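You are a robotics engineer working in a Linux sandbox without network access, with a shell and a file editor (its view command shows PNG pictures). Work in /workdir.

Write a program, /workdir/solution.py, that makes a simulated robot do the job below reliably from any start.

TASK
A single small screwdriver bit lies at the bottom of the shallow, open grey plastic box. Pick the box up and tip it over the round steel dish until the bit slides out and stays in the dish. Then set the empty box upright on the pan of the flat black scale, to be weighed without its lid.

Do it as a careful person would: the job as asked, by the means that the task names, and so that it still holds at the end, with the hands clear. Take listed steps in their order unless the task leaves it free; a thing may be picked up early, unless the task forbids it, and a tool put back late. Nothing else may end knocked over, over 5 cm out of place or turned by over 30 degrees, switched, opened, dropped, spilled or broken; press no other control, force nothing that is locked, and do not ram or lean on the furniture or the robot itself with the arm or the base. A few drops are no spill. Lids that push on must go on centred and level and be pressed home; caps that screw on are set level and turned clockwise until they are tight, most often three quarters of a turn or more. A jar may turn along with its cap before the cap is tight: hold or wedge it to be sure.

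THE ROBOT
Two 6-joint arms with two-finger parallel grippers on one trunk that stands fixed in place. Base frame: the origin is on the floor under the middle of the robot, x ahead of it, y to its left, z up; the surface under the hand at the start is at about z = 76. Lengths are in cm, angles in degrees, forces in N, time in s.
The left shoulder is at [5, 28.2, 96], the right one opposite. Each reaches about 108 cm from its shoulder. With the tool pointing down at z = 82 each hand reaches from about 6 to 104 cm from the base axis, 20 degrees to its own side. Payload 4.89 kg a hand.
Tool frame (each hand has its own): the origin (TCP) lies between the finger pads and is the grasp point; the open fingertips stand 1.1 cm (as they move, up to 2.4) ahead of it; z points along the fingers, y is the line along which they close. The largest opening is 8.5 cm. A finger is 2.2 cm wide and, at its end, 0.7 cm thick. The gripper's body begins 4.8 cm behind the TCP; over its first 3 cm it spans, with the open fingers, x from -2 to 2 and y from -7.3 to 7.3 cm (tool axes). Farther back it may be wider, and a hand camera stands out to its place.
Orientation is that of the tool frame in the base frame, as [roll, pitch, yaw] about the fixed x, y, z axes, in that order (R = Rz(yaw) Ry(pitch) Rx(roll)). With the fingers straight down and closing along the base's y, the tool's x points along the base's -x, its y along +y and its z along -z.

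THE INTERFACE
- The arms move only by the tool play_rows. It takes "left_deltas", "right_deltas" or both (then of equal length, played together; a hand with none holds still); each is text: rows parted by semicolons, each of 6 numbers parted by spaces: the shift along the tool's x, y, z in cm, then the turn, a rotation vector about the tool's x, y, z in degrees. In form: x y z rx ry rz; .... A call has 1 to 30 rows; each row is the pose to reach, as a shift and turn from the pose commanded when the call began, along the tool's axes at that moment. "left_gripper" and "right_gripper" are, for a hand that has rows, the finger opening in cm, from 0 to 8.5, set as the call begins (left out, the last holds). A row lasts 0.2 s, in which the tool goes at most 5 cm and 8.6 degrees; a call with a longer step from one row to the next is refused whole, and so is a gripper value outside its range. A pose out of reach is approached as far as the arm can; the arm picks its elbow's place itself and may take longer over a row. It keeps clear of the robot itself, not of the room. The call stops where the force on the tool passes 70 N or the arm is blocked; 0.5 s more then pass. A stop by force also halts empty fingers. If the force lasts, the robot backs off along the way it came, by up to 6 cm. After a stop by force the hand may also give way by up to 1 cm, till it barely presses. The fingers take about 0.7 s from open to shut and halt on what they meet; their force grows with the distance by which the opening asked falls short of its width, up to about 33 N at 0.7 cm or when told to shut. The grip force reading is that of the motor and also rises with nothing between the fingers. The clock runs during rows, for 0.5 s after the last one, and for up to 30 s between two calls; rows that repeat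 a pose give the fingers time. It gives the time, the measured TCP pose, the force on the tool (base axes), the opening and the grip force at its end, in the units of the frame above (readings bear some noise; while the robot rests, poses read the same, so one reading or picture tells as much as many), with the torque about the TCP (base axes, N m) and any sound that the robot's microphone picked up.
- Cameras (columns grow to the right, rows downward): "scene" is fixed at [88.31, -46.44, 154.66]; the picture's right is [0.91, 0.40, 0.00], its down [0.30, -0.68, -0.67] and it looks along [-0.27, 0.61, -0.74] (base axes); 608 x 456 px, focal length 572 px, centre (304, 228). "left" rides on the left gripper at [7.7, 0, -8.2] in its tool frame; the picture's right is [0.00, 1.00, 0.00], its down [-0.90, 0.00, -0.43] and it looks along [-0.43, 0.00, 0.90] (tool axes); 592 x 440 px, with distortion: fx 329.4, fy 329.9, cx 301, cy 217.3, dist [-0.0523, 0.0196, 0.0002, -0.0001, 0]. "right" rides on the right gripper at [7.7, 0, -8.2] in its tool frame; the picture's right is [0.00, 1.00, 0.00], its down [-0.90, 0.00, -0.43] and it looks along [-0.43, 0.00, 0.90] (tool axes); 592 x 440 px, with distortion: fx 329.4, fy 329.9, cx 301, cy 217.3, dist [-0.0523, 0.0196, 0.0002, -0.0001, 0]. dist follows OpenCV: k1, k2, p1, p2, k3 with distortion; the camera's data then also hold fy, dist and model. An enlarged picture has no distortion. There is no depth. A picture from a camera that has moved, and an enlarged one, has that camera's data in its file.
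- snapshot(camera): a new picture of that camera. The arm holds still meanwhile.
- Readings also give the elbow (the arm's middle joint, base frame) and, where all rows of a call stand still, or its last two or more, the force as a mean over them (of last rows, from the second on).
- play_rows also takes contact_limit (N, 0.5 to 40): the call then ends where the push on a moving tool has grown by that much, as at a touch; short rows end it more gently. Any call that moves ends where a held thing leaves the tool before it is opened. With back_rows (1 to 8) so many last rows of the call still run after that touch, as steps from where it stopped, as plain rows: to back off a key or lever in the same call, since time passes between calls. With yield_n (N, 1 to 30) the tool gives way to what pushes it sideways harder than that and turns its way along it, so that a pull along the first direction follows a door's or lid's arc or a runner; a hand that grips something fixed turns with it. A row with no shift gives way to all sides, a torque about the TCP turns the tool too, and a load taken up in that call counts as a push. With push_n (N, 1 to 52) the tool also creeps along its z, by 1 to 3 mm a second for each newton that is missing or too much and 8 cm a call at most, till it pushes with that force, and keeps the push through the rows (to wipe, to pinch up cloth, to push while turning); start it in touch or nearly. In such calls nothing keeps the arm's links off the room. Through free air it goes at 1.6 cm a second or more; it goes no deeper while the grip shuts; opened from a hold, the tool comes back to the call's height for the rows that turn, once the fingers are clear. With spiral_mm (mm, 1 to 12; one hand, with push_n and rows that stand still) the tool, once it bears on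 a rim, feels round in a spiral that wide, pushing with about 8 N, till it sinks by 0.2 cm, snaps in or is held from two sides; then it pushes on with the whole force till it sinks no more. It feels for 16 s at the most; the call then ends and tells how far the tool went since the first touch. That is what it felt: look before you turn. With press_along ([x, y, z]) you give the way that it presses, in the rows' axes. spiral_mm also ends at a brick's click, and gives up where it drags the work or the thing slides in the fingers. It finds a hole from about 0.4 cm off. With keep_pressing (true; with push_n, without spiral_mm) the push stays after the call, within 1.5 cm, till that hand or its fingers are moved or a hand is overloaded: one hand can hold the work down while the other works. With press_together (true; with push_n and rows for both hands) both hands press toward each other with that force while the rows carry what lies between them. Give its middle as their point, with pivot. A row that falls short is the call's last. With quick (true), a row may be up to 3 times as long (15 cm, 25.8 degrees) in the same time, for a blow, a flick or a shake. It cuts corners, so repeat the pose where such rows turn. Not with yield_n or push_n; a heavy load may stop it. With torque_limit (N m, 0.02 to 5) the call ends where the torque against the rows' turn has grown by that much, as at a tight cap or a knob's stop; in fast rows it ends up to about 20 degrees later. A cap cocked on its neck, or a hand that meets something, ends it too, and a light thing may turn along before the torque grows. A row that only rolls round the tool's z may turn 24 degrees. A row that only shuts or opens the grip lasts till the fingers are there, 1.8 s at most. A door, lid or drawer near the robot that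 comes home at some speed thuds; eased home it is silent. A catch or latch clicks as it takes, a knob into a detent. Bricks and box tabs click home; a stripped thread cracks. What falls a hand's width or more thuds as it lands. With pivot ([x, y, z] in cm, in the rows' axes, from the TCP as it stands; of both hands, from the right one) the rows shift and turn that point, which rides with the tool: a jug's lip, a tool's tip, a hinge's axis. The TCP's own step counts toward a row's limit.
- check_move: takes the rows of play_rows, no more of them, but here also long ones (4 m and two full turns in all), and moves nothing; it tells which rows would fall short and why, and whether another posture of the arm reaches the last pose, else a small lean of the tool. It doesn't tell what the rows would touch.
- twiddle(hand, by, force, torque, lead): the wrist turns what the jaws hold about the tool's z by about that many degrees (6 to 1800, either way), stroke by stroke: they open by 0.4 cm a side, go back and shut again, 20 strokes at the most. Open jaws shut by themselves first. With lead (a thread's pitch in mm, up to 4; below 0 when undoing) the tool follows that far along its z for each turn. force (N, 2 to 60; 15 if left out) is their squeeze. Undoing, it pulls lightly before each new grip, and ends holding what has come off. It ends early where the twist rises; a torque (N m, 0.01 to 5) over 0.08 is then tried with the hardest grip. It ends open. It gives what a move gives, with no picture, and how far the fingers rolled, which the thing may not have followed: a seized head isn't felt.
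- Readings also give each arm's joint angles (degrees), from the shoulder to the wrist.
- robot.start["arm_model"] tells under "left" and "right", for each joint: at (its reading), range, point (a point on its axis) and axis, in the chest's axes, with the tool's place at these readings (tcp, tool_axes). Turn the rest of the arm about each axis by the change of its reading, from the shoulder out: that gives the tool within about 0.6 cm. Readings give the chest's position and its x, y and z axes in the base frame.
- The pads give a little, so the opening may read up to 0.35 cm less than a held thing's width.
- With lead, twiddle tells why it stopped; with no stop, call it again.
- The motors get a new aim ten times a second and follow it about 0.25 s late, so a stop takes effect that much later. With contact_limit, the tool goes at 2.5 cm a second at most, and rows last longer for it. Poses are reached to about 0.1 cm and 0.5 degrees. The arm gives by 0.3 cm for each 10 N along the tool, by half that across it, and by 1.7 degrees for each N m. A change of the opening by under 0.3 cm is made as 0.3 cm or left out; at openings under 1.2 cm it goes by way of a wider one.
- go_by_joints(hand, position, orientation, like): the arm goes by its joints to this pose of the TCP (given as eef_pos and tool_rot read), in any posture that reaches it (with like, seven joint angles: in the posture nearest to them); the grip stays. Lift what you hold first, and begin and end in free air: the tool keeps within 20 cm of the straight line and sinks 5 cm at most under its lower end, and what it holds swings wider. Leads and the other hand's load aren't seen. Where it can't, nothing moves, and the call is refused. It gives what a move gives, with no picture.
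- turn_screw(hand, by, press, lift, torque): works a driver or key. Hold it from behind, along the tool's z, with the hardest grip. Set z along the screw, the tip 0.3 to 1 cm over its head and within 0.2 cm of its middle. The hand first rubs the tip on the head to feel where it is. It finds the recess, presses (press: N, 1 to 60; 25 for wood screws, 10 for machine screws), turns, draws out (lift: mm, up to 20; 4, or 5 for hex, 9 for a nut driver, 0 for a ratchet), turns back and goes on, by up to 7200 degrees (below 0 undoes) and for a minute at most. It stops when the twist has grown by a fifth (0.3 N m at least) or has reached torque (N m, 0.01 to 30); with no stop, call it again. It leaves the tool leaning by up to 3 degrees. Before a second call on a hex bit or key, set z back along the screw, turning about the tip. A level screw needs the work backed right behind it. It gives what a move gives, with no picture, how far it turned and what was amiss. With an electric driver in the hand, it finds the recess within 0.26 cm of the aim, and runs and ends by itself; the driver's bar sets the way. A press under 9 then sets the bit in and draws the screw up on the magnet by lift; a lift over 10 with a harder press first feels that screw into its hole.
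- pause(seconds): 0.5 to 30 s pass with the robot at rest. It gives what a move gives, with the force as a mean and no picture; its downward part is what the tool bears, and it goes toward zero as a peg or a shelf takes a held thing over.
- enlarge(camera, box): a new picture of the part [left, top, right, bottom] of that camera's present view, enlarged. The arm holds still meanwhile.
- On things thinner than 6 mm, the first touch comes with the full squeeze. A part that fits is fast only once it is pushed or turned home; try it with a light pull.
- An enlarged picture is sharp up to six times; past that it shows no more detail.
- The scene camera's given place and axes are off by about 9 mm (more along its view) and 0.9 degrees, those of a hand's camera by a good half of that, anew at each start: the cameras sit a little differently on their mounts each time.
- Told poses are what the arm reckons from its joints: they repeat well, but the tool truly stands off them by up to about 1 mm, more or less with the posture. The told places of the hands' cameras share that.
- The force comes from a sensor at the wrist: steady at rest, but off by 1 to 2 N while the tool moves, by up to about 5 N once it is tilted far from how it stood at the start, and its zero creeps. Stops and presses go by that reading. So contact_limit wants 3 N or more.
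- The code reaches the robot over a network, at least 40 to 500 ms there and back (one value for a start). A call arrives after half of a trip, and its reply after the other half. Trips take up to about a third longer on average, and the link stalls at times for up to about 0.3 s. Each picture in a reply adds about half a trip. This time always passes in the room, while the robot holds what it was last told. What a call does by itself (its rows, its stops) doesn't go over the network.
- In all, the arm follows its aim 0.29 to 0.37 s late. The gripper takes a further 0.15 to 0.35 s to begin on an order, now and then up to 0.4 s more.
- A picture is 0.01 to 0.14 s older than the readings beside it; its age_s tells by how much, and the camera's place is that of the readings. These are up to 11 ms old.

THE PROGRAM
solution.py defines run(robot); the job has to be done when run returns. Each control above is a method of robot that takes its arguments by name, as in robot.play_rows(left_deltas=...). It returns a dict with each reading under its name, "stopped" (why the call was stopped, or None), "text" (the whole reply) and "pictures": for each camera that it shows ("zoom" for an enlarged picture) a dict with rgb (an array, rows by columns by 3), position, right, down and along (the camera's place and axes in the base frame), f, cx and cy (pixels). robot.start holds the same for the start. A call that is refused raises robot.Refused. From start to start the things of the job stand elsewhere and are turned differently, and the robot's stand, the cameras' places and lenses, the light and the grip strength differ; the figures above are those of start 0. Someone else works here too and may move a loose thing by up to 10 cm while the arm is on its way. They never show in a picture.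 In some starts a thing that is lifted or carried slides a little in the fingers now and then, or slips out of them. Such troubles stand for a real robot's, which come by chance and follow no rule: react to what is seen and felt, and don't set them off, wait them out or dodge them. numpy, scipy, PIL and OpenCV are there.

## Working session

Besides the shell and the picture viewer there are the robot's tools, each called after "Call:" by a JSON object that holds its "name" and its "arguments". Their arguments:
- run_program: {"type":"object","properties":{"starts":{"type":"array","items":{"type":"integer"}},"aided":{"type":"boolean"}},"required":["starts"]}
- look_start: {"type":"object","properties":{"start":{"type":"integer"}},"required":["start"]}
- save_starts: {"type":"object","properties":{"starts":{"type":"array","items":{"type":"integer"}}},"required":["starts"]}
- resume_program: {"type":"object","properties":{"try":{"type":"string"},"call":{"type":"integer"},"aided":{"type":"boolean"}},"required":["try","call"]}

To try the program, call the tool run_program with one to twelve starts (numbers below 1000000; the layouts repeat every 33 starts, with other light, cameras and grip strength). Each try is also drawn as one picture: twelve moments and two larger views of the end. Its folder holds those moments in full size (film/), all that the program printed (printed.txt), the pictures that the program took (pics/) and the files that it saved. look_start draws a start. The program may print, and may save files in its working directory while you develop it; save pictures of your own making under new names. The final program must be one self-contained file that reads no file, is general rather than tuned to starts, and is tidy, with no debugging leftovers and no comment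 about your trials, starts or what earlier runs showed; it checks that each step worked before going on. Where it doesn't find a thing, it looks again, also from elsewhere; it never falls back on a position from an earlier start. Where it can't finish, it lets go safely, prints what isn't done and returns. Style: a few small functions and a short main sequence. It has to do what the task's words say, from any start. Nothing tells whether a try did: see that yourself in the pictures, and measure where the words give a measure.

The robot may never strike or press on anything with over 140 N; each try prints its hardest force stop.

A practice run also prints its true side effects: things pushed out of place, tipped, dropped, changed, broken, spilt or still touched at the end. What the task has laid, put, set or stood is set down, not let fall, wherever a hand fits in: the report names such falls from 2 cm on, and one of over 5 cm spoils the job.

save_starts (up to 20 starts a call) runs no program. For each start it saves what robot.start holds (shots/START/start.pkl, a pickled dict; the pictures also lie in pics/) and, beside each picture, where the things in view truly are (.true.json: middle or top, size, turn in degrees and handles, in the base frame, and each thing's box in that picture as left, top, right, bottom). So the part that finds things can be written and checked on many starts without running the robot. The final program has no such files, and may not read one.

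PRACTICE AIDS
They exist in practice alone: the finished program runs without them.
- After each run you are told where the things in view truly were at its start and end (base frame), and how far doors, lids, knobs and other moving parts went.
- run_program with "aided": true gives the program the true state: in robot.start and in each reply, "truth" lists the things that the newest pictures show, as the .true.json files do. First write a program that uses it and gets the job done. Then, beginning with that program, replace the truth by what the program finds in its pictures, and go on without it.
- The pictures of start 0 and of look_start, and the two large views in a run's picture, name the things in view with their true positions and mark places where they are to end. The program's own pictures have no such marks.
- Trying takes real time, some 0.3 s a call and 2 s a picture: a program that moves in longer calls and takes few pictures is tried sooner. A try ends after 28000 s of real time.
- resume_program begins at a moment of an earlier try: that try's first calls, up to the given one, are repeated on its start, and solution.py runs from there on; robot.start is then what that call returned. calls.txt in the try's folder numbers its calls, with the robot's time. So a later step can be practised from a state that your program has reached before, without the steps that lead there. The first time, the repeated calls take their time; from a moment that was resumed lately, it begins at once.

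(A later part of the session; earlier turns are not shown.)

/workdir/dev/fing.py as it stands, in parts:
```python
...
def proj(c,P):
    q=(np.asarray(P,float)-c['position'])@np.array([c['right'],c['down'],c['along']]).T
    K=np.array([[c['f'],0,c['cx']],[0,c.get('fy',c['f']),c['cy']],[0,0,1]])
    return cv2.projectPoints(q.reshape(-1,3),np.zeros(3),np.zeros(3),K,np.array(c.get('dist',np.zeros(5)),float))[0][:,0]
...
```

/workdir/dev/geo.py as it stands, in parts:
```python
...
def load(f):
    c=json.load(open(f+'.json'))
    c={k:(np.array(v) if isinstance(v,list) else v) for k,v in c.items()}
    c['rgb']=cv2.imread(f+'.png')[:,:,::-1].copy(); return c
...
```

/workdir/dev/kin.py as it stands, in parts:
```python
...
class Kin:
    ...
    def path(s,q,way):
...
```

View /workdir/pics/v.jpg

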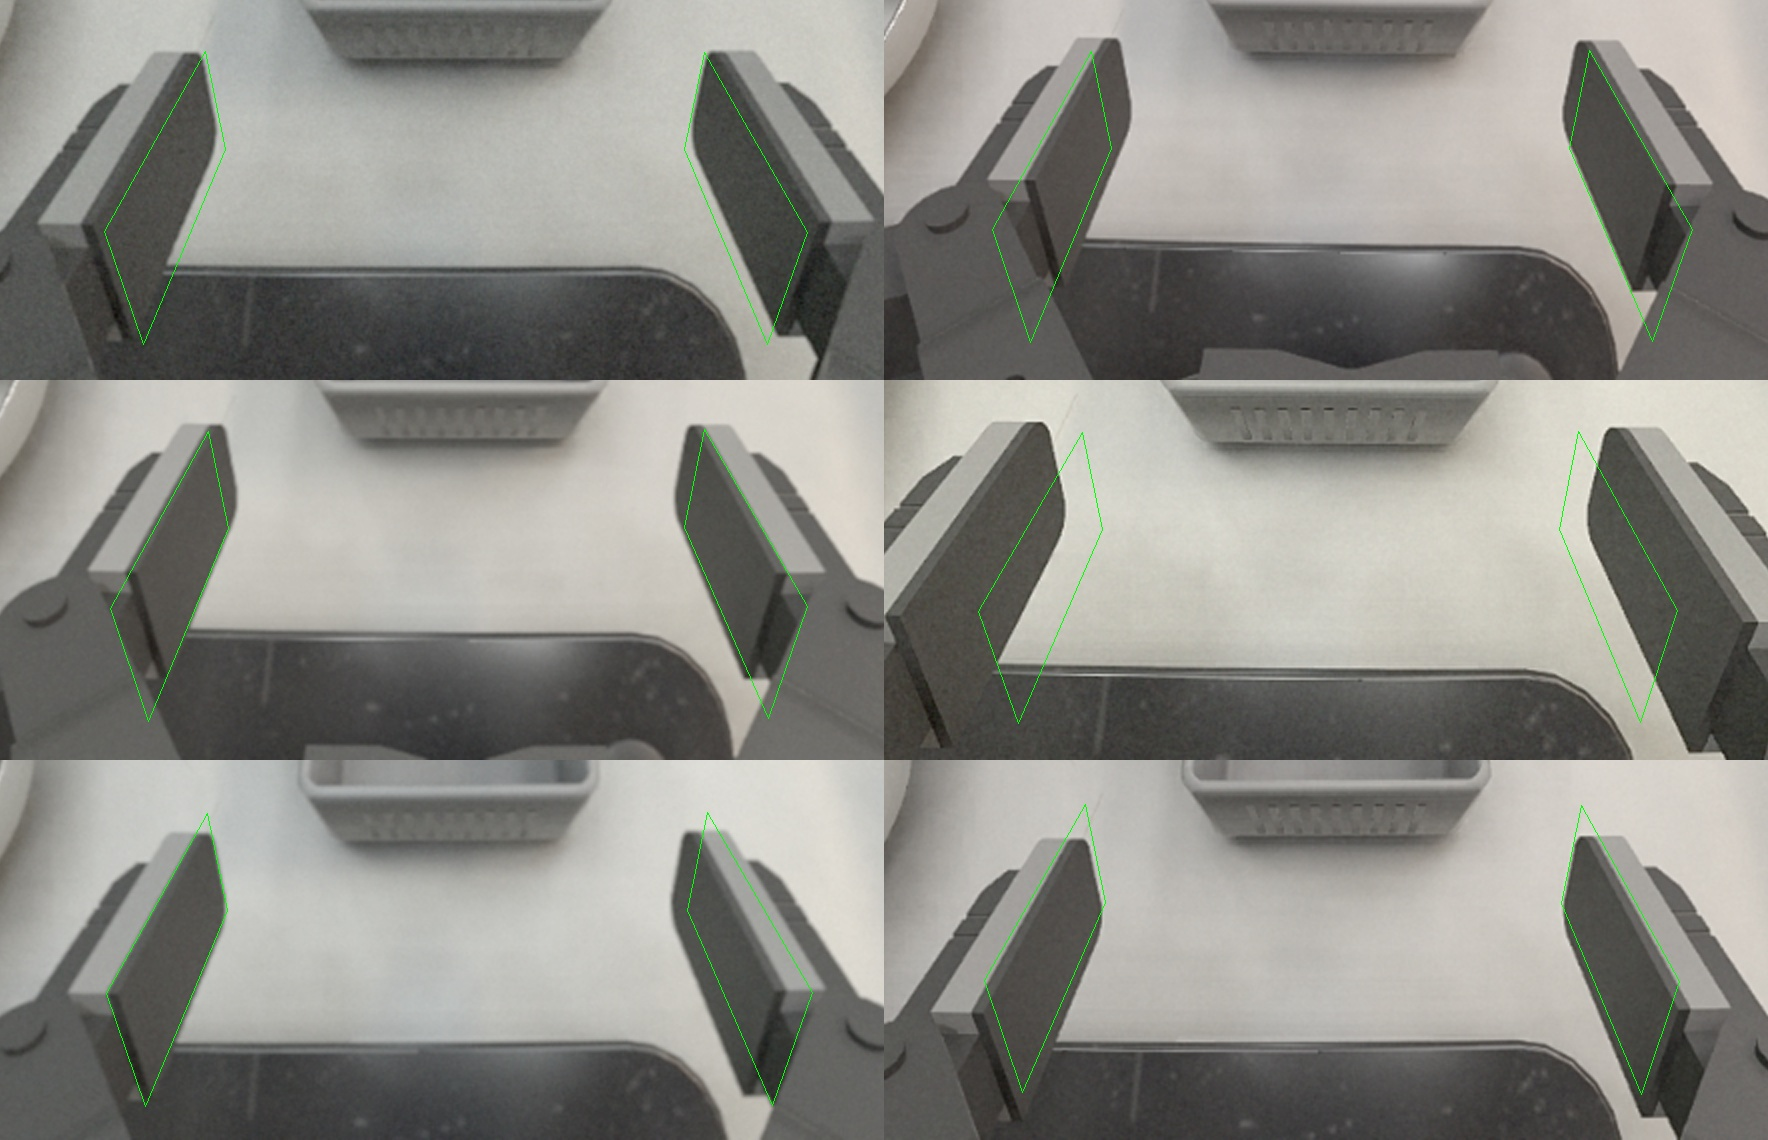

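```bash
cd /workdir; cat > dev/rect.py <<'E'
import sys; sys.path.insert(0,'dev')
from fing import *
def rect(c,ctr,z,half,res):
    a=np.arange(-half,half,res);X,Y=np.meshgrid(a,a)
    uv=proj(c,np.c_[X.ravel()+ctr[0],-Y.ravel()+ctr[1],np.full(X.size,z)]).reshape(*X.shape,2).astype(np.float32)
    return cv2.remap(c['rgb'][:,:,::-1],uv[...,0],uv[...,1],cv2.INTER_CUBIC)
if __name__=='__main__':
    rows=[]
    for d in sorted(glob.glob('runs/005_*'))[:8:2]:
        log=pickle.load(open(d+'/log.pkl','rb'))
        T=log[0][3];c=log[0][1]['pictures']['left']
        r=[rect(c,T['grey project box']['centre'],80,7.5,.05),rect(log[1][1]['pictures']['left'],T['grey project box']['centre'],80,7.5,.05),rect(c,T['steel parts dish']['centre'],79.4,7.5,.05),rect(c,np.array(T['parts scale pan']['top'])-[1.8,0,0],77.8,15,.1)]
        if log[-1][0]=='end':
            e=log[-1][1]['pictures']['left'];r+=[rect(e,T['steel parts dish']['centre'],79.4,7.5,.05),rect(e,np.array(T['parts scale pan']['top'])-[1.8,0,0],77.8,15,.1)]
        else: r+=[r[0]*0]*2
        rows.append(np.hstack(r))
    cv2.imwrite('pics/v.jpg',np.vstack(rows))
E
python3 dev/rect.py
```

```text
(no output)
```

View /workdir/pics/v.jpg

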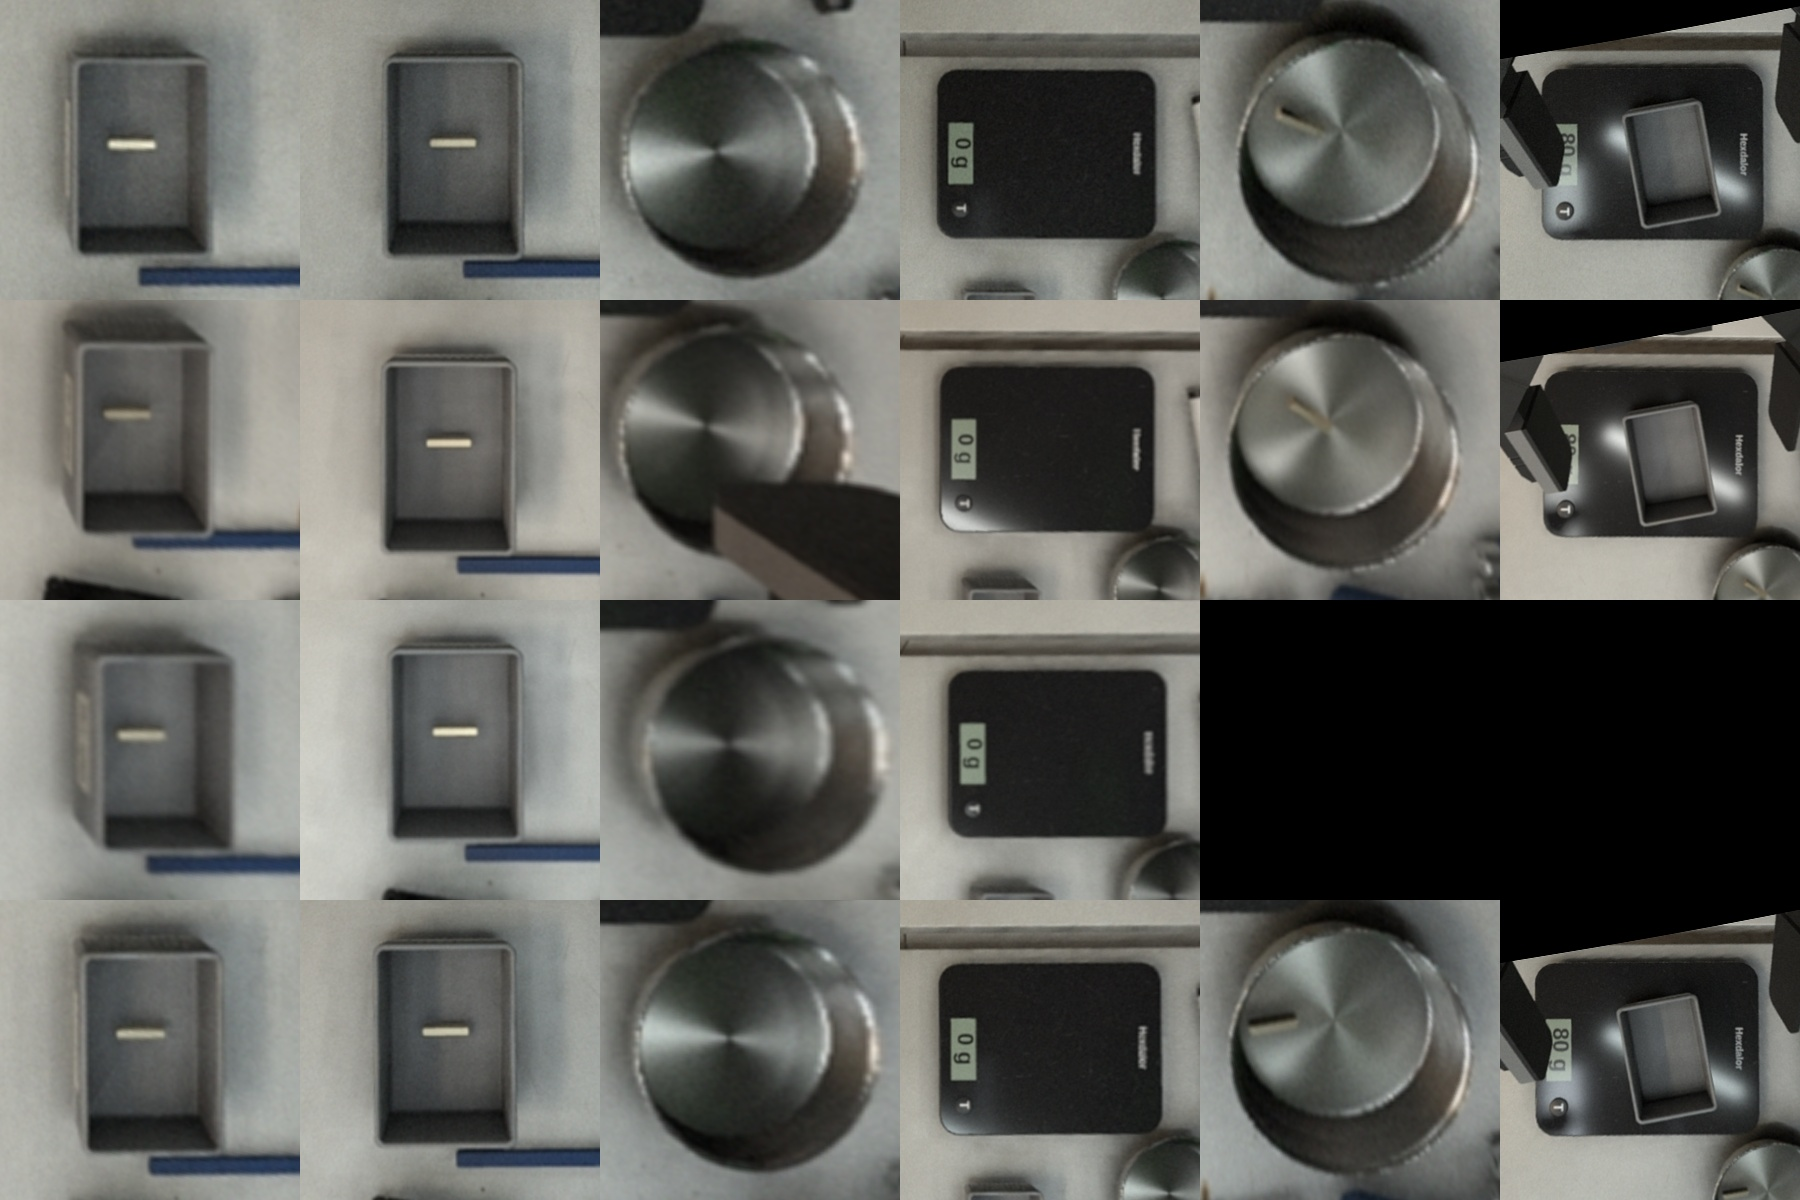

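```bash
cd /workdir; cat > dev/vision.py <<'E'
from collections import namedtuple

import cv2
import numpy as np
from scipy.spatial.transform import Rotation

BENCH = 76.0
CAMERA_MOUNT = np.array([7.7, 0.0, -8.2])


def pose(x=0.0, y=0.0, z=0.0, rx=0.0, ry=0.0, rz=0.0):
    """4x4 pose(s) from a shift in cm and turns in degrees about the fixed x, y and z axes."""
    values = np.stack(np.broadcast_arrays(x, y, z, rx, ry, rz), -1).astype(float)
    result = np.zeros(values.shape[:-1] + (4, 4))
    result[..., :3, :3] = Rotation.from_euler("xyz", values[..., 3:], degrees=True).as_matrix()
    result[..., :3, 3] = values[..., :3]
    result[..., 3, 3] = 1.0
    return result


def apply(frame, points):
    return np.asarray(points, float) @ np.swapaxes(frame[..., :3, :3], -1, -2) + frame[..., None, :3, 3]


def heading_of(frame):
    return np.degrees(np.arctan2(frame[1, 0], frame[0, 0]))


def line(start, end, bright, count):
    """Edge points, each with the direction to the edge's brighter side."""
    return np.hstack([np.linspace(start, end, count), np.tile(bright, (count, 1))])


def rectangle(length, width, z, corner, count, x=0.0, bright_outside=1):
    a, b = length / 2, width / 2
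    return np.vstack([edge for s in (-1, 1) for edge in (
        line((x + corner - a, s * b, z), (x + a - corner, s * b, z), (0, s * bright_outside, 0), count),
        line((x + s * a, corner - b, z), (x + s * a, b - corner, z), (s * bright_outside, 0, 0), count))])


def circle(radius, z, count):
    angles = np.linspace(0, 2 * np.pi, count, endpoint=False)
    outward = np.c_[np.cos(angles), np.sin(angles), np.zeros(count)]
    return np.hstack([radius * outward + (0, 0, z), outward])


Shape = namedtuple("Shape", "name edges height symmetry gap contrast enough")
BOX = Shape("box", rectangle(9.4, 6.4, 4.0, 0.4, 20), 4.0, 180, 0.15, 0.1, 0.6)
DISH = Shape("dish", circle(5.9, 3.4, 80), 3.4, 1, 0.3, 0.25, 0.5)
SCALE = Shape("scale", np.vstack([rectangle(22, 17, 1.8, 2.0, 20), rectangle(2.5, 6.2, 1.8, 0.3, 6, -8.6, -1)]), 1.8, 360, 0.3, 0.4, 0.55)
PADS = Shape("pads", np.vstack([edge for s in (-1, 1) for edge in (
    line((0.8, s * 4.26, 1.1), (-0.8, s * 4.26, 1.1), (0, -s, 0), 10),
    line((-1.1, s * 4.26, 0.7), (-1.1, s * 4.26, -1.0), (0, -s, 0), 10),
    line((1.1, s * 4.35, 1.1), (1.1, s * 4.9, 1.1), (0.6, 0, 0.8), 8))]), 0, 1, 0.05, 0.6, 0.5)


class View:
    """A picture with its camera; `offset` is the camera's measured error of place."""

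    def __init__(self, picture, offset=np.zeros(3)):
        self.picture = picture
        self.axes = np.array([picture["right"], picture["down"], picture["along"]])
        self.place = picture["position"] + offset
        self.colour = np.log(cv2.GaussianBlur(picture["rgb"].astype(np.float32), (0, 0), 0.7) + 6)
        self.grey = self.colour.mean(2)

    def sample(self, image, points):
        """The image's values at base-frame points; NaN outside the picture."""
        p = self.picture
        x, y, z = np.moveaxis((points - self.place) @ self.axes.T, -1, 0)
        x, y = x / np.maximum(z, 0.1), y / np.maximum(z, 0.1)
        k1, k2 = p.get("dist", (0, 0))[:2]
        r2 = x * x + y * y
        bend = 1 + k1 * r2 + k2 * r2 * r2
        u, v = p["cx"] + p["f"] * x * bend, p["cy"] + p.get("fy", p["f"]) * y * bend
        return cv2.remap(image, np.float32(u), np.float32(v), cv2.INTER_LINEAR, borderValue=(np.nan,) * 3)

    def match(self, shape, poses):
        """How well the shape's edges show at each pose, from -1 to 1."""
        points, across = shape.edges[:, :3], shape.edges[:, 3:] * shape.gap
        step = self.sample(self.grey, apply(poses, points + across)) - self.sample(self.grey, apply(poses, points - across))
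        return np.nan_to_num(step / (abs(step) + shape.contrast / 2)).mean(-1)

    def refine(self, shape, start, spread, count=300):
        """The best match near a pose, by a random search that narrows; spread is in the pose's axes."""
        random, spread = np.random.default_rng(0), np.array(spread, float)
        best = np.zeros((1, 6))
        for _ in range(12):
            tries = np.vstack([best, best[random.integers(len(best), size=count)] + random.normal(size=(count, 6)) * spread])
            scores = self.match(shape, start @ pose(*tries.T))
            best, spread = tries[np.argsort(-scores)[:8]], spread * 0.7
        return scores.max(), start @ pose(*best[0])

    def top_view(self, image, frame, reach, cell):
        xs, ys = (np.arange(-r, r + cell / 2, cell) for r in np.broadcast_to(reach, 2))
        grid = np.stack(np.broadcast_arrays(xs[None], ys[:, None], 0.0), -1)
        return self.sample(image, apply(frame, grid))

    def search(self, shape, around, reach, level=BENCH, cell=0.2):
        """The best match of an upright shape within reach of a place: (score, pose of its foot)."""
        margin = int(np.linalg.norm(shape.edges[:, :2], axis=1).max() / cell) + 2
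        top = self.top_view(self.grey, pose(*around[:2], level + shape.height), reach + margin * cell, cell)
        gy, gx = np.nan_to_num(np.gradient(top))
        layers = []
        for a in np.radians(np.arange(0, 360, 15)):
            step = 2 * (gx * np.cos(a) + gy * np.sin(a) - abs(gy * np.cos(a) - gx * np.sin(a)))
            layers.append(cv2.dilate(np.float32(np.clip(step / shape.contrast, 0, 1)), np.ones((3, 3))))
        size, peaks = len(top) - 2 * margin, []
        for yaw in range(0, shape.symmetry, 4):
            points, ways = (apply(pose(rz=yaw), part)[::2] for part in np.hsplit(shape.edges, 2))
            cells = np.rint(points[:, :2] / cell).astype(int) + margin
            kinds = np.rint(np.degrees(np.arctan2(ways[:, 1], ways[:, 0])) / 15).astype(int)
            votes = sum(layers[k][j:j + size, i:i + size] for (i, j), k in zip(cells, kinds))
            _, most, _, at = cv2.minMaxLoc(cv2.blur(votes, (3, 3)))
            peaks.append((most, *(np.array(at) * cell - reach + around[:2]), yaw))
        starts = [pose(x, y, level, rz=yaw) for _, x, y, yaw in sorted(peaks)[-4:]]
        return max((self.refine(shape, start, (0.2, 0.2, 0, 0, 0, 2)) for start in starts), key=lambda found: found[0])
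E
cat > dev/t1.py <<'E'
import sys,pickle,json,glob,time; sys.path.insert(0,'dev')
from vision import *
np.set_printoptions(precision=2,suppress=True,linewidth=200)
def toolpose(l,side='left'): return pose(*l[side+'_eef_pos'],*l[side+'_tool_rot'])
def campose(pic):
    # tool pose from the camera's data
    M=np.array([[0,1,0],[-.9026,0,-.4305],[-.4305,0,.9026]])
    R=np.array([pic['right'],pic['down'],pic['along']]).T@M
    T=np.eye(4);T[:3,:3]=R;T[:3,3]=pic['position']-R@CAMERA_MOUNT;return T
def calib(pic):
    T=campose(pic);s,P=View(pic).refine(PADS,T,(.35,.35,.35,0,0,0),2000)
    return s,-(np.linalg.inv(T)@P)[:3,3]
def err(found,truth,sym):
    s,P=found;y=(heading_of(P)-truth[2]+sym/2)%sym-sym/2
    return '%.2f [%5.2f %5.2f %4.1f]'%(s,*(P[:2,3]-truth[:2]),y)
def truths(T):
    return {'box':np.r_[T['grey project box']['centre'][:2],T['grey project box']['yaw']],'dish':np.r_[T['steel parts dish']['centre'][:2],0],'scale':np.r_[np.array(T['parts scale pan']['top'][:2])-[1.8,0],0]}
if __name__=='__main__':
  for d in sorted(glob.glob('runs/005_*')):
    log=pickle.load(open(d+'/log.pkl','rb'))
    cs=[calib(log[i][1]['pictures']['left']) for i in range(3)]
    print(d,*['%.2f %s'%c for c in cs])
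    for i in range(3):
        tag,s,l,T=log[i];pic=s['pictures']['left'];t=truths(T)
        v=View(pic,campose(pic)[:3,:3]@cs[2][1]);t0=time.time()
        print('   ',tag,*[sh.name+' '+err(v.search(sh,np.array([80,0.]),35),t[sh.name],sh.symmetry) for sh in ((BOX,DISH,SCALE) if i==0 else (BOX,))],round(time.time()-t0,1))
E
python3 dev/t1.py
```

```text
runs/005_start0 0.53 [-0.38 -0.02  0.24] 0.60 [-0.25 -0.03  0.35] 0.62 [-0.24 -0.02  0.35]
    lookout box 0.78 [-0.24  0.30 -1.8] dish 0.62 [-1.12 -0.15  0.4] scale 0.83 [-0.25 -0.46 -0.3] 0.5
    preNone box 0.84 [ 0.09  0.74 -1.3] 0.2
    pre7 box 0.91 [ 0.03 -0.37  0.2] 0.2
runs/005_start1 0.56 [ 0.12 -0.19 -0.88] 0.60 [ 0.26 -0.19 -0.73] 0.61 [ 0.26 -0.2  -0.73]
    lookout box 0.85 [-0.24  0.17 -0.1] dish 0.61 [-0.54  0.07 -0.4] scale 0.85 [-0.19  0.16 -0.2] 0.5
    preNone box 0.91 [-0.14 -0.29 -0.2] 0.2
    pre7 box 0.90 [-0.15 -0.27 -1.0] 0.1
runs/005_start2 0.51 [ 0.14 -0.06 -0.68] 0.61 [ 0.24 -0.06 -0.55] 0.62 [ 0.25 -0.05 -0.55]
    lookout box 0.80 [-0.32  0.11  0.3] dish 0.50 [-1.56  0.82  0.4] scale 0.76 [-0.40 -0.03  0.2] 0.4
    preNone box 0.90 [-0.09 -0.31 -0.5] 0.1
    pre7 box 0.91 [-0.08 -0.23 -0.5] 0.2
runs/005_start3 0.57 [-1.08  0.17  1.08] 0.57 [-1.07  0.18  1.06] 0.58 [-1.08  0.18  1.06]
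    lookout box 0.77 [-0.27  0.79 -1.6] dish 0.61 [-1.05  0.36  0.1] scale 0.77 [-0.12 -0.27 -1.1] 0.5
    preNone box 0.92 [ 0.06 -0.04 -0.4] 0.2
    pre7 box 0.82 [-0.13  0.81 -1.3] 0.2
runs/005_start4 0.56 [ 0.54  0.08 -0.14] 0.60 [ 0.53  0.08 -0.14] 0.61 [ 0.53  0.09 -0.13]
    lookout box 0.72 [ 0.39  0.62 -2.1] dish 0.69 [ 0.29 -0.35  0.3] scale 0.83 [ 0.26 -0.23  0.1] 0.5
    preNone box 0.84 [ 0.13  0.65  0.1] 0.2
    pre7 box 0.83 [-0.31 -10.66 -5.5] 0.2
runs/005_start5 0.54 [ 0.41 -0.    0.29] 0.59 [0.36 0.08 0.23] 0.60 [0.37 0.08 0.25]
    lookout box 0.84 [-0.40 -0.09  0.5] dish 0.65 [-0.22  0.17  0.5] scale 0.84 [-0.59 -0.15  0.2] 0.5
    preNone box 0.84 [-0.09  0.83  0.2] 0.2
    pre7 box 0.91 [-0.08 -0.15  0.2] 0.2
runs/005_start6 0.51 [ 0.24 -0.58  0.39] 0.56 [-0.32 -0.32  0.86] 0.56 [-0.21 -0.32  0.93]
    lookout box 0.79 [ 0.04  0.55 -1.2] dish 0.50 [-0.18 -0.27 -0.4] scale 0.83 [-0.10 -0.24  0.7] 0.5
    preNone box 0.83 [-0.00  0.86  1.6] 0.2
    pre7 box 0.83 [ 0.04  0.45  0.4] 0.2
runs/005_start7 0.58 [ 0.68 -0.48 -0.07] 0.58 [ 0.03 -0.12  0.65] 0.60 [ 0.03 -0.12  0.66]
    lookout box 0.78 [-0.18  0.87 -2.4] dish 0.55 [-0.50 -0.08 -0.3] scale 0.83 [-0.26  0.03 -0.0] 0.5
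    preNone box 0.91 [-0.15 -0.33 -0.0] 0.2
    pre7 box 0.90 [-0.09 -0.30 -0.6] 0.2
```

```bash
cd /workdir; python3 - <<'E'
s=open('dev/vision.py').read()
a=s.index('def line(');b=s.index('class View')
s=s[:a]+'''def line(start, end, across, count, sign):
    """Rows of edge point, direction across, direction along, and sign (1: brighter across, 0: either)."""
    along = np.subtract(end, start) / np.linalg.norm(np.subtract(end, start))
    return np.hstack([np.linspace(start, end, count), np.tile([*across, *along, sign], (count, 1))])


def rectangle(length, width, z, corner, count, sign, x=0.0):
    a, b = length / 2, width / 2
    return np.vstack([edge for s in (-1, 1) for edge in (
        line((x + corner - a, s * b, z), (x + a - corner, s * b, z), (0, s, 0), count, sign),
        line((x + s * a, corner - b, z), (x + s * a, b - corner, z), (s, 0, 0), count, sign))])


def circle(radius, z, count, sign):
    a = np.linspace(0, 2 * np.pi, count, endpoint=False)
    cos, sin, one = np.cos(a), np.sin(a), np.ones(count)
    return np.c_[radius * cos, radius * sin, z * one, cos, sin, 0 * a, -sin, cos, 0 * a, sign * one]


def pads(y0=4.26, y1=4.42, y2=5.0, z0=1.1, z1=-2.65, x0=1.1, x1=-1.1):
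    return np.vstack([edge for s in (-1, 1) for edge in (
        line((0.8, s * y0, z0), (-0.8, s * y0, z0), (0, -s, 0), 10, 1),
        line((x1, s * y0, 0.7), (x1, s * y0, -1.0), (0, -s, 0), 10, 1),
        line((x0, s * 4.45, z0), (x0, s * 4.9, z0), (0.6, 0, 0.8), 8, 1),
        line((x0, s * y1, 0.8), (x0, s * y1, -2.4), (0, s, 0), 14, 1),
        line((x0, s * y2, 0.9), (x0, s * y2, -2.4), (0, s, 0), 10, 0),
        line((x0, s * 4.5, z1), (x0, s * 4.9, z1), (0, 0, 1), 8, 1))])


Shape = namedtuple("Shape", "name edges height symmetry gap contrast enough")
BOX = Shape("box", np.vstack([rectangle(9.4, 6.4, 4.0, 0.4, 16, 1), rectangle(10, 7, 4.0, 0.7, 16, 0)]), 4.0, 180, 0.15, 0.05, 0.6)
DISH = Shape("dish", np.vstack([circle(5.95, 3.4, 80, 0), circle(5.95, 3.4, 40, 1)]), 3.4, 1, 0.2, 0.08, 0.5)
SCALE = Shape("scale", np.vstack([rectangle(22, 17, 1.8, 2.0, 20, 1), rectangle(2.5, 6.2, 1.8, 0.3, 6, -1, -8.6)]), 1.8, 360, 0.3, 0.2, 0.55)
PADS = Shape("pads", pads(), 0, 1, 0.12, 0.15, 0.5)


'''+s[b:]
a=s.index('    def match(');b=s.index('    def top_view')
s=s[:a]+'''    def match(self, shape, poses, gap):
        """How well the shape's edges show at each pose; 1 is perfect."""
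        points, across, along, sign = np.hsplit(shape.edges, [3, 6, 9])
        step, clutter = (self.sample(self.grey, apply(poses, points + gap * way))
                         - self.sample(self.grey, apply(poses, points - gap * way)) for way in (across, along))
        strength = step ** 2 / (step ** 2 + 4 * clutter ** 2 + shape.contrast ** 2)
        return np.nan_to_num(strength * (step * sign.T >= 0)).mean(-1)

    def refine(self, shape, start, spread, count=400):
        """The best match near a pose, by a random search that narrows; spread is in the pose's axes."""
        random = np.random.default_rng(0)
        pixel = np.linalg.norm(start[:3, 3] - self.place) / self.picture["f"]
        tries = random.normal(size=(count, 6)) * spread
        for gap in np.geomspace(shape.gap, min(shape.gap, 1.3 * pixel), 12):
            scores = self.match(shape, start @ pose(*tries.T), gap)
            best = tries[np.argsort(-scores)[:20]]
            a, b, c = best[random.integers(len(best), size=(3, count))]
            tries = np.vstack([best, a + 0.6 * (b - c)])
        return scores.max(), start @ pose(*best[0])

'''+s[b:]
a=s.index('        gy, gx = ');
s=s[:a]+'''        gy, gx = np.nan_to_num(np.gradient(top)) * 2
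        layers = []
        for a in np.radians(np.arange(0, 360, 15)):
            step, clutter = np.maximum(gx * np.cos(a) + gy * np.sin(a), 0), gy * np.cos(a) - gx * np.sin(a)
            strength = step ** 2 / (step ** 2 + 4 * clutter ** 2 + shape.contrast ** 2)
            layers.append(cv2.dilate(np.float32(strength), np.ones((2, 2))))
        size, peaks = len(top) - 2 * margin, []
        edges = shape.edges[shape.edges[:, 9] != 0]
        for yaw in range(0, shape.symmetry, 3):
            points, ways = apply(pose(rz=yaw), edges[:, :3]), apply(pose(rz=yaw), edges[:, 3:6] * edges[:, 9:])
            cells = np.rint(points[:, :2] / cell).astype(int) + margin
            kinds = np.rint(np.degrees(np.arctan2(ways[:, 1], ways[:, 0])) / 15).astype(int)
            votes = sum(layers[k][j:j + size, i:i + size] for (i, j), k in zip(cells, kinds))
            for _ in range(3):
                _, most, _, at = cv2.minMaxLoc(votes)
                peaks.append((most, *(np.array(at) * cell - reach + around[:2]), yaw))
                cv2.circle(votes, at, 6, 0, -1)
        starts = [pose(x, y, level, rz=yaw) for _, x, y, yaw in sorted(peaks)[-6:]]
        return max((self.refine(shape, start, (0.4, 0.4, 0, 0, 0, 2)) for start in starts), key=lambda found: found[0])
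'''
open('dev/vision.py','w').write(s)
E
sed -i 's/(.35,.35,.35,0,0,0),2000/(.5,.5,.5,0,0,0),2000/' dev/t1.py; python3 dev/t1.py
```

```text
runs/005_start0 0.69 [-0.24 -0.03  0.31] 0.74 [-0.23 -0.03  0.35] 0.49 [-0.17 -0.03  0.17]
    lookout box 0.85 [-0.13 -0.44 -0.5] dish 0.73 [-0.17 -0.41  0.2] scale 0.92 [-0.25 -0.44 -0.2] 1.5
    preNone box 0.91 [ 0.13 -0.33  0.7] 0.6
    pre7 box 0.88 [ 0.05 -0.27  0.1] 0.6
runs/005_start1 0.67 [ 0.19 -0.17 -0.9 ] 0.63 [ 0.29 -0.18 -0.87] 0.63 [ 0.3  -0.17 -0.85]
    lookout box 0.84 [-0.24  0.16 -0.7] dish 0.76 [-0.12  0.19 -0.2] scale 0.94 [-0.16  0.24 -0.1] 1.5
    preNone box 0.91 [-0.04 -0.20 -0.4] 0.6
    pre7 box 0.90 [-0.16 -0.22 -0.5] 0.5
runs/005_start2 0.67 [ 0.26 -0.05 -0.55] 0.57 [ 0.32 -0.05 -0.76] 0.56 [ 0.32 -0.04 -0.77]
    lookout box 0.84 [-0.36  0.04 -0.5] dish 0.48 [-1.52  1.09 -0.1] scale 0.83 [-0.34  0.06 -0.3] 1.5
    preNone box 0.91 [-0.08 -0.18 -1.1] 0.6
    pre7 box 0.92 [-0.07 -0.10 -0.4] 0.7
runs/005_start3 0.49 [-0.97  0.16  1.2 ] 0.60 [-0.96  0.2   1.05] 0.52 [-0.93  0.2   1.07]
    lookout box 0.88 [-0.55  0.00 -1.7] dish 0.70 [-0.30 -0.22 -0.3] scale 0.86 [-0.17 -0.17 -1.2] 1.6
    preNone box 0.92 [ 0.16 -0.09 -0.6] 0.6
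    pre7 box 0.92 [-0.10 -0.07 -0.7] 0.6
runs/005_start4 0.72 [ 0.55  0.09 -0.1 ] 0.71 [ 0.58  0.08 -0.2 ] 0.72 [ 0.59  0.08 -0.2 ]
    lookout box 0.81 [ 0.49 -0.28  0.1] dish 0.73 [ 0.56 -0.35  0.3] scale 0.90 [ 0.28 -0.20  0.3] 1.5
    preNone box 0.90 [ 0.24 -0.13 -0.3] 0.6
    pre7 box 0.86 [ 0.19 -0.18 -0.0] 0.6
runs/005_start5 0.58 [0.41 0.05 0.18] 0.45 [0.43 0.08 0.08] 0.45 [0.44 0.07 0.08]
    lookout box 0.86 [-0.41 -0.12 -0.1] dish 0.76 [-0.33 -0.03 -0.4] scale 0.92 [-0.57 -0.08  0.4] 1.6
    preNone box 0.93 [ 0.01 -0.13  0.2] 0.5
    pre7 box 0.91 [ 0.02 -0.05 -0.3] 0.6
runs/005_start6 0.63 [-0.13 -0.35  0.86] 0.57 [-0.12 -0.33  0.83] 0.59 [-0.13 -0.33  0.87]
    lookout box 0.85 [ 0.14 -0.29  0.1] dish 0.71 [ 0.11 -0.21 -0.2] scale 0.90 [-0.13 -0.23  0.5] 1.6
    preNone box 0.91 [ 0.03 -0.21  0.6] 0.6
    pre7 box 0.90 [ 0.08 -0.19  0.8] 0.6
runs/005_start7 0.65 [ 0.03 -0.12  0.66] 0.61 [ 0.08 -0.11  0.57] 0.66 [ 0.06 -0.11  0.62]
    lookout box 0.82 [-0.22  0.10 -0.4] dish 0.70 [-0.24 -0.03 -0.0] scale 0.90 [-0.25  0.07  0.1] 1.8
    preNone box 0.91 [-0.05 -0.31 -0.4] 0.7
    pre7 box 0.90 [-0.03 -0.26 -0.3] 0.7
```

```bash
cd /workdir; cat > dev/t2.py <<'E'
import sys; sys.path.insert(0,'dev')
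from t1 import *
import vision
pics=[pickle.load(open(d+'/log.pkl','rb'))[i][1]['pictures']['left'] for d in sorted(glob.glob('runs/005_*')) for i in (0,2)]
V=[View(p) for p in pics];P=[v.refine(PADS,campose(p),(.5,.5,.5,0,0,0),3000)[1] for v,p in zip(V,pics)]
def ev(k):
    sh=PADS._replace(edges=pads(**k),gap=.06)
    return [v.refine(sh,p,(.08,.03,.08,0,0,0),100) for v,p in zip(V,P)]
k=dict(y0=4.26, y1=4.42, y2=5.0, z0=1.1, z1=-2.65, x0=1.1, x1=-1.1)
r=ev(k);best=np.mean([x[0] for x in r])
for st in (.08,.04,.04,.02):
  for n in ['y1','y2','z1','x1']:
    for d in (st,-st):
        k2=dict(k);k2[n]+=d;r=ev(k2);s=np.mean([x[0] for x in r])
        if s>best: best,k=s,k2;P=[x[1] for x in r];break
  print(best,k)
print(np.round([x[0] for x in ev(k)],2))
E
python3 dev/t2.py
```

```text
0.7576784 {'y0': 4.26, 'y1': 4.5, 'y2': 5.0, 'z0': 1.1, 'z1': -2.57, 'x0': 1.1, 'x1': -1.02}
0.7809565 {'y0': 4.26, 'y1': 4.5, 'y2': 5.04, 'z0': 1.1, 'z1': -2.53, 'x0': 1.1, 'x1': -0.98}
0.7996333 {'y0': 4.26, 'y1': 4.54, 'y2': 5.04, 'z0': 1.1, 'z1': -2.4899999999999998, 'x0': 1.1, 'x1': -0.94}
0.80545783 {'y0': 4.26, 'y1': 4.5200000000000005, 'y2': 5.06, 'z0': 1.1, 'z1': -2.4699999999999998, 'x0': 1.1, 'x1': -0.9199999999999999}
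[0.78 0.87 0.73 0.84 0.76 0.86 0.77 0.81 0.78 0.84 0.83 0.88 0.69 0.82 0.76 0.86]
```

```bash
cd /workdir; sed -i 's/def pads(.*/def pads(y0=4.26, y1=4.5, y2=5.05, z0=1.1, z1=-2.5, x0=1.1, x1=-0.95):/' dev/vision.py; cat > dev/t3.py <<'E'
import sys; sys.path.insert(0,'dev')
from t1 import *
from multiprocessing import Pool
def one(s):
    S=pickle.load(open(f'shots/{s}/start.pkl','rb'));T={}
    for c in ['scene','left','right']:
        for t in json.load(open(f'shots/{s}/pics/000_{c}.true.json'))['things']: T.setdefault(t['name'],t)
    t=truths(T);o='%2d'%s;cs=[]
    for c in ['scene','left','right']:
        pic=S['pictures'][c];off=np.zeros(3)
        if c!='scene':
            sc,k=calib(pic);off=campose(pic)[:3,:3]@k;o+=' |%.2f'%sc;cs.append(np.r_[sc,k])
        v=View(pic,off)
        for sh in (BOX,DISH,SCALE):
            if c!='scene' and sh is not BOX: continue
            f=v.search(sh,np.array([75,-10.]),45);o+=' %s %.2f %4.1f'%(sh.name[0],f[0],np.linalg.norm(f[1][:2,3]-t[sh.name][:2]))
            if sh is not DISH: o+=' %4.0f'%((heading_of(f[1])-t[sh.name][2]+sh.symmetry/2)%sh.symmetry-sh.symmetry/2)
    return o,cs
if __name__=='__main__':
    cv2.setNumThreads(1)
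    R=Pool(2).map(one,range(40))
    for o,_ in R: print(o)
    C=np.array([c for _,cs in R for c in cs]);C=C[C[:,0]>.55];print(len(C),C.mean(0),C.std(0))
E
OMP_NUM_THREADS=1 OPENBLAS_NUM_THREADS=1 python3 dev/t3.py
```

```text
 0 b 0.91  2.1    0 d 0.69  2.4 s 0.90  2.3    1 |0.69 b 0.84  0.5    0 |0.65 b 0.75  1.2    0
 1 b 0.81  1.3    1 d 0.73  1.5 s 0.82  1.9    0 |0.73 b 0.68 10.1   81 |0.63 b 0.88  0.4   -0
 2 b 0.89  1.5   -0 d 0.72  1.5 s 0.86  1.4   -0 |0.67 b 0.70  0.6   -2 |0.69 b 0.82  0.5   -0
 3 b 0.80  1.1   -1 d 0.75  1.2 s 0.63  1.3    0 |0.72 b 0.89  0.8   -1 |0.76 b 0.89  0.6   -0
 4 b 0.82  1.4    1 d 0.67  2.2 s 0.87  1.8   -0 |0.72 b 0.64 10.6   80 |0.80 b 0.77 15.4   80
 5 b 0.91  2.3   -1 d 0.79  2.1 s 0.56  2.0   -0 |0.62 b 0.81  0.6    0 |0.65 b 0.86  0.6   -0
 6 b 0.90  1.5    0 d 0.67  1.4 s 0.75  1.1    1 |0.74 b 0.84  0.1    1 |0.66 b 0.74 28.9  -89
 7 b 0.87  1.8   -2 d 0.77  2.1 s 0.91  2.3   -1 |0.77 b 0.80  0.5   -1 |0.72 b 0.90  0.3   -0
 8 b 0.76 21.4   75 d 0.71  2.6 s 0.72  2.6    0 |0.79 b 0.89  0.4    1 |0.71 b 0.72  0.9    1
 9 b 0.80  2.5    1 d 0.64  2.8 s 0.64  3.3   -0 |0.67 b 0.66  0.6    1 |0.62 b 0.86  0.2   -0
10 b 0.80  8.9  -11 d 0.68  3.4 s 0.65  3.3   -1 |0.66 b 0.79  0.3   -1 |0.74 b 0.82  0.4    1
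11 b 0.89  1.7   -0 d 0.80  1.8 s 0.62  1.3   -0 |0.69 b 0.58  1.6   -0 |0.64 b 0.90  0.7    0
12 b 0.82  1.3   -1 d 0.73  1.4 s 0.73  1.7   -2 |0.68 b 0.66 13.5   79 |0.76 b 0.84  0.3    0
13 b 0.89  0.9    1 d 0.76  1.1 s 0.87  1.5    1 |0.75 b 0.62  0.4    1 |0.66 b 0.78  0.4   -0
14 b 0.86  2.3    0 d 0.76  2.6 s 0.90  2.8    0 |0.79 b 0.66 10.2   80 |0.70 b 0.72 29.4   90
15 b 0.85  0.5    0 d 0.71  0.3 s 0.87  0.5   -1 |0.65 b 0.52  2.1   88 |0.59 b 0.88  0.5   -0
16 b 0.89  0.6    0 d 0.71  0.8 s 0.86  0.8   -0 |0.61 b 0.77 21.4   75 |0.66 b 0.85  0.4    0
17 b 0.81  1.2   -1 d 0.72  0.7 s 0.85  1.5   -1 |0.62 b 0.87  0.1    1 |0.67 b 0.74 30.1   90
18 b 0.89  0.7   -0 d 0.75  1.1 s 0.88  1.0   -1 |0.78 b 0.68 10.5   79 |0.71 b 0.71 15.0   82
19 b 0.89  1.1    0 d 0.75  1.4 s 0.90  1.6    0 |0.72 b 0.73  1.2   -0 |0.71 b 0.87  0.7    0
20 b 0.76 24.4   76 d 0.70  1.5 s 0.78  0.9    0 |0.64 b 0.78  0.6    0 |0.75 b 0.84  1.0   -0
21 b 0.81  1.6   -1 d 0.64  1.5 s 0.76  2.3   -1 |0.70 b 0.79  0.4    0 |0.64 b 0.72 28.7  -89
22 b 0.86 25.1   74 d 0.77  1.9 s 0.51  2.1    0 |0.69 b 0.86  0.1    0 |0.75 b 0.73 28.9  -89
23 b 0.88  3.2   -0 d 0.76  3.4 s 0.89  3.7   -0 |0.71 b 0.66 10.5   78 |0.70 b 0.67 15.5   82
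24 b 0.72  1.5   -1 d 0.72  1.6 s 0.85  1.8   -0 |0.72 b 0.55 38.8  -89 |0.71 b 0.73 15.3   82
25 b 0.87  1.1   -1 d 0.71  1.3 s 0.59  0.9    0 |0.77 b 0.75  1.1   -1 |0.64 b 0.85  0.3   -0
26 b 0.83  2.0   -0 d 0.72  2.0 s 0.70  2.2   -1 |0.69 b 0.69 10.8   81 |0.68 b 0.67 30.3   90
27 b 0.79 24.2   76 d 0.72  1.8 s 0.61  1.8    1 |0.74 b 0.68  1.1   -1 |0.65 b 0.71 29.6  -90
28 b 0.91  0.6   -0 d 0.78  0.9 s 0.57  0.8    1 |0.61 b 0.78  0.9   -0 |0.72 b 0.83  0.5    0
29 b 0.86  1.9    0 d 0.74  2.0 s 0.86  2.5   -0 |0.70 b 0.66 10.5   80 |0.71 b 0.83  0.3   -1
30 b 0.92  1.0   -1 d 0.78  0.9 s 0.56  0.7   -1 |0.79 b 0.82  0.9   -1 |0.74 b 0.91  0.4    0
31 b 0.84  2.1    1 d 0.78  1.8 s 0.43 36.5    1 |0.66 b 0.66 10.5   80 |0.77 b 0.86  1.2   -0
32 b 0.85  1.5   -1 d 0.73  1.6 s 0.79  2.2   -2 |0.60 b 0.76  0.3    0 |0.75 b 0.83  1.1   -1
33 b 0.94  2.1    0 d 0.76  2.2 s 0.51  1.9    1 |0.69 b 0.77  0.4    0 |0.66 b 0.74  0.9    1
34 b 0.87  1.4    0 d 0.76  1.3 s 0.52  1.4    0 |0.65 b 0.57 38.3  -89 |0.67 b 0.84  0.6    0
35 b 0.87  0.3    0 d 0.76  0.3 s 0.88  0.7    1 |0.69 b 0.66 12.4  -10 |0.74 b 0.72 15.1   81
36 b 0.89  1.3   -0 d 0.75  1.3 s 0.68  1.1   -0 |0.64 b 0.83  0.3    0 |0.70 b 0.76  0.6    0
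37 b 0.80  1.4   -0 d 0.79  1.5 s 0.75  1.8   -2 |0.61 b 0.84  0.5    0 |0.68 b 0.73 30.2   89
38 b 0.85  1.2    0 d 0.69  1.1 s 0.58  1.3    0 |0.66 b 0.67 10.5   79 |0.70 b 0.70 29.0   89
39 b 0.87  0.7   -1 d 0.68  0.7 s 0.90  0.4   -1 |0.60 b 0.86  0.1    0 |0.69 b 0.89  0.1    0
80 [ 0.69  0.03 -0.01  0.16] [0.05 0.37 0.34 0.62]
```

```bash
cd /workdir; cat > dev/t4.py <<'E'
import sys; sys.path.insert(0,'dev')
from t1 import *
from multiprocessing import Pool
RIM=rectangle(9.7,6.7,4,.5,16,0)[:,:3]
def stats(v,P):
    rim=v.sample(v.colour,apply(P[None],RIM))[0]
    ins=v.top_view(v.colour,P@pose(z=4),(4.2,2.7),.2).reshape(-1,3)
    bench=np.percentile(v.grey,85)
    g=rim.mean(1);i=ins.mean(1)
    return np.r_[np.nanmedian(g)-bench,np.nanstd(g),np.nanmedian(i)-bench,np.nanpercentile(i,10)-bench,np.nanpercentile(i,90)-bench]
def one(s):
    S=pickle.load(open(f'shots/{s}/start.pkl','rb'));T={}
    for c in ['scene','left','right']:
        for t in json.load(open(f'shots/{s}/pics/000_{c}.true.json'))['things']: T.setdefault(t['name'],t)
    t=truths(T);o=[]
    for c in ['scene','left','right']:
        v=View(S['pictures'][c])
        for ctr,r in [(t['box'][:2],4),(t['box'][:2]+[0,-20],12),(t['box'][:2]+[25,0],15),(t['box'][:2]+[-23,-36],8),(t['box'][:2]+[0,25],15)]:
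            f=v.search(BOX,ctr,r)
            if f[0]>.55:o.append(np.r_[np.linalg.norm(f[1][:2,3]-t['box'][:2])<4 and f[0]>.75,f[0],stats(v,f[1]),f[1][:2,3]-t['box'][:2],c=='scene'])
    return o
if __name__=='__main__':
    cv2.setNumThreads(1)
    R=np.array([x for o in Pool(2).map(one,range(40)) for x in o])
    A=R[R[:,0]==1];print(len(A));print(np.percentile(A[:,1:7],[0,5,50,95,100],axis=0))
    B=R[R[:,0]==0];B=B[(B[:,2]>A[:,2].min()-.2)&(B[:,5]>A[:,5].min()-.2)];print(len(B));print(B[np.argsort(-B[:,1])][:25,1:])
E
export OMP_NUM_THREADS=1 OPENBLAS_NUM_THREADS=1; python3 -W ignore dev/t4.py
```

```text
76
[[ 0.76 -0.62  0.03 -1.12 -1.64 -0.77]
 [ 0.77 -0.57  0.05 -1.05 -1.56 -0.74]
 [ 0.87 -0.43  0.09 -0.81 -1.08 -0.56]
 [ 0.91 -0.23  0.23 -0.62 -0.82 -0.48]
 [ 0.94 -0.2   0.31 -0.55 -0.74 -0.43]]
103
[[  0.86  -0.8    0.37  -1.11  -1.16  -1.05  23.   -10.03   1.  ]
 [  0.83  -0.81   0.52  -0.95  -1.    -0.9   23.41 -10.33   1.  ]
 [  0.82  -0.56   0.58  -1.07  -1.14  -1.02  20.87 -11.13   1.  ]
 [  0.8   -0.39   0.62  -0.92  -0.97  -0.88  22.45  -8.09   1.  ]
 [  0.79  -0.63   0.45  -1.15  -1.22  -1.08  22.25  -8.51   1.  ]
 [  0.79  -0.75   0.36  -1.01  -1.07  -0.95  22.19  -9.29   1.  ]
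 [  0.79  -0.62   0.41  -1.02  -1.08  -0.96  22.86  -7.92   1.  ]
 [  0.78  -0.74   0.38  -1.    -1.06  -0.95  21.19 -10.23   1.  ]
 [  0.78  -0.68   0.52  -1.05  -1.1   -1.    18.42  -5.99   1.  ]
 [  0.77  -0.51   0.41  -1.08  -1.15  -1.02  19.87  -9.52   1.  ]
 [  0.76  -0.67   0.45  -1.06  -1.12  -1.01  20.67  -7.96   1.  ]
 [  0.76  -0.75   0.44  -1.01  -1.07  -0.96  20.59  -5.95   1.  ]
 [  0.76  -0.76   0.23  -1.03  -1.09  -0.96  22.41  -9.7    1.  ]
 [  0.75  -0.4    0.56  -1.01  -1.06  -0.95  20.85  -8.36   1.  ]
 [  0.75  -0.43   0.15  -1.08  -1.7   -0.64  -2.13   2.7    1.  ]
 [  0.75  -0.41   0.14  -0.75  -1.39  -0.48   1.82   0.48   1.  ]
 [  0.75  -0.38   0.37  -0.73  -1.33  -0.49  -0.26   1.19   0.  ]
 [  0.73  -0.74   0.26  -1.01  -1.05  -0.97  20.31  -9.68   0.  ]
 [  0.73  -0.47   0.25  -0.77  -1.44  -0.55   0.25   2.94   1.  ]
 [  0.72  -0.42   0.08  -0.67  -0.91  -0.55   0.98   1.12   1.  ]
 [  0.72  -0.68   0.39  -0.68  -0.83  -0.65  20.86  -8.33   0.  ]
 [  0.72  -0.43   0.33  -0.81  -1.27  -0.62  -0.81  -0.29   0.  ]
 [  0.72  -0.42   0.22  -0.81  -1.43  -0.57  -1.1    1.05   0.  ]
 [  0.72  -0.33   0.33  -0.74  -1.43  -0.51  -0.46   1.46   0.  ]
 [  0.71  -0.4    0.29  -0.84  -1.45  -0.56  -0.41   1.28   0.  ]]
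```

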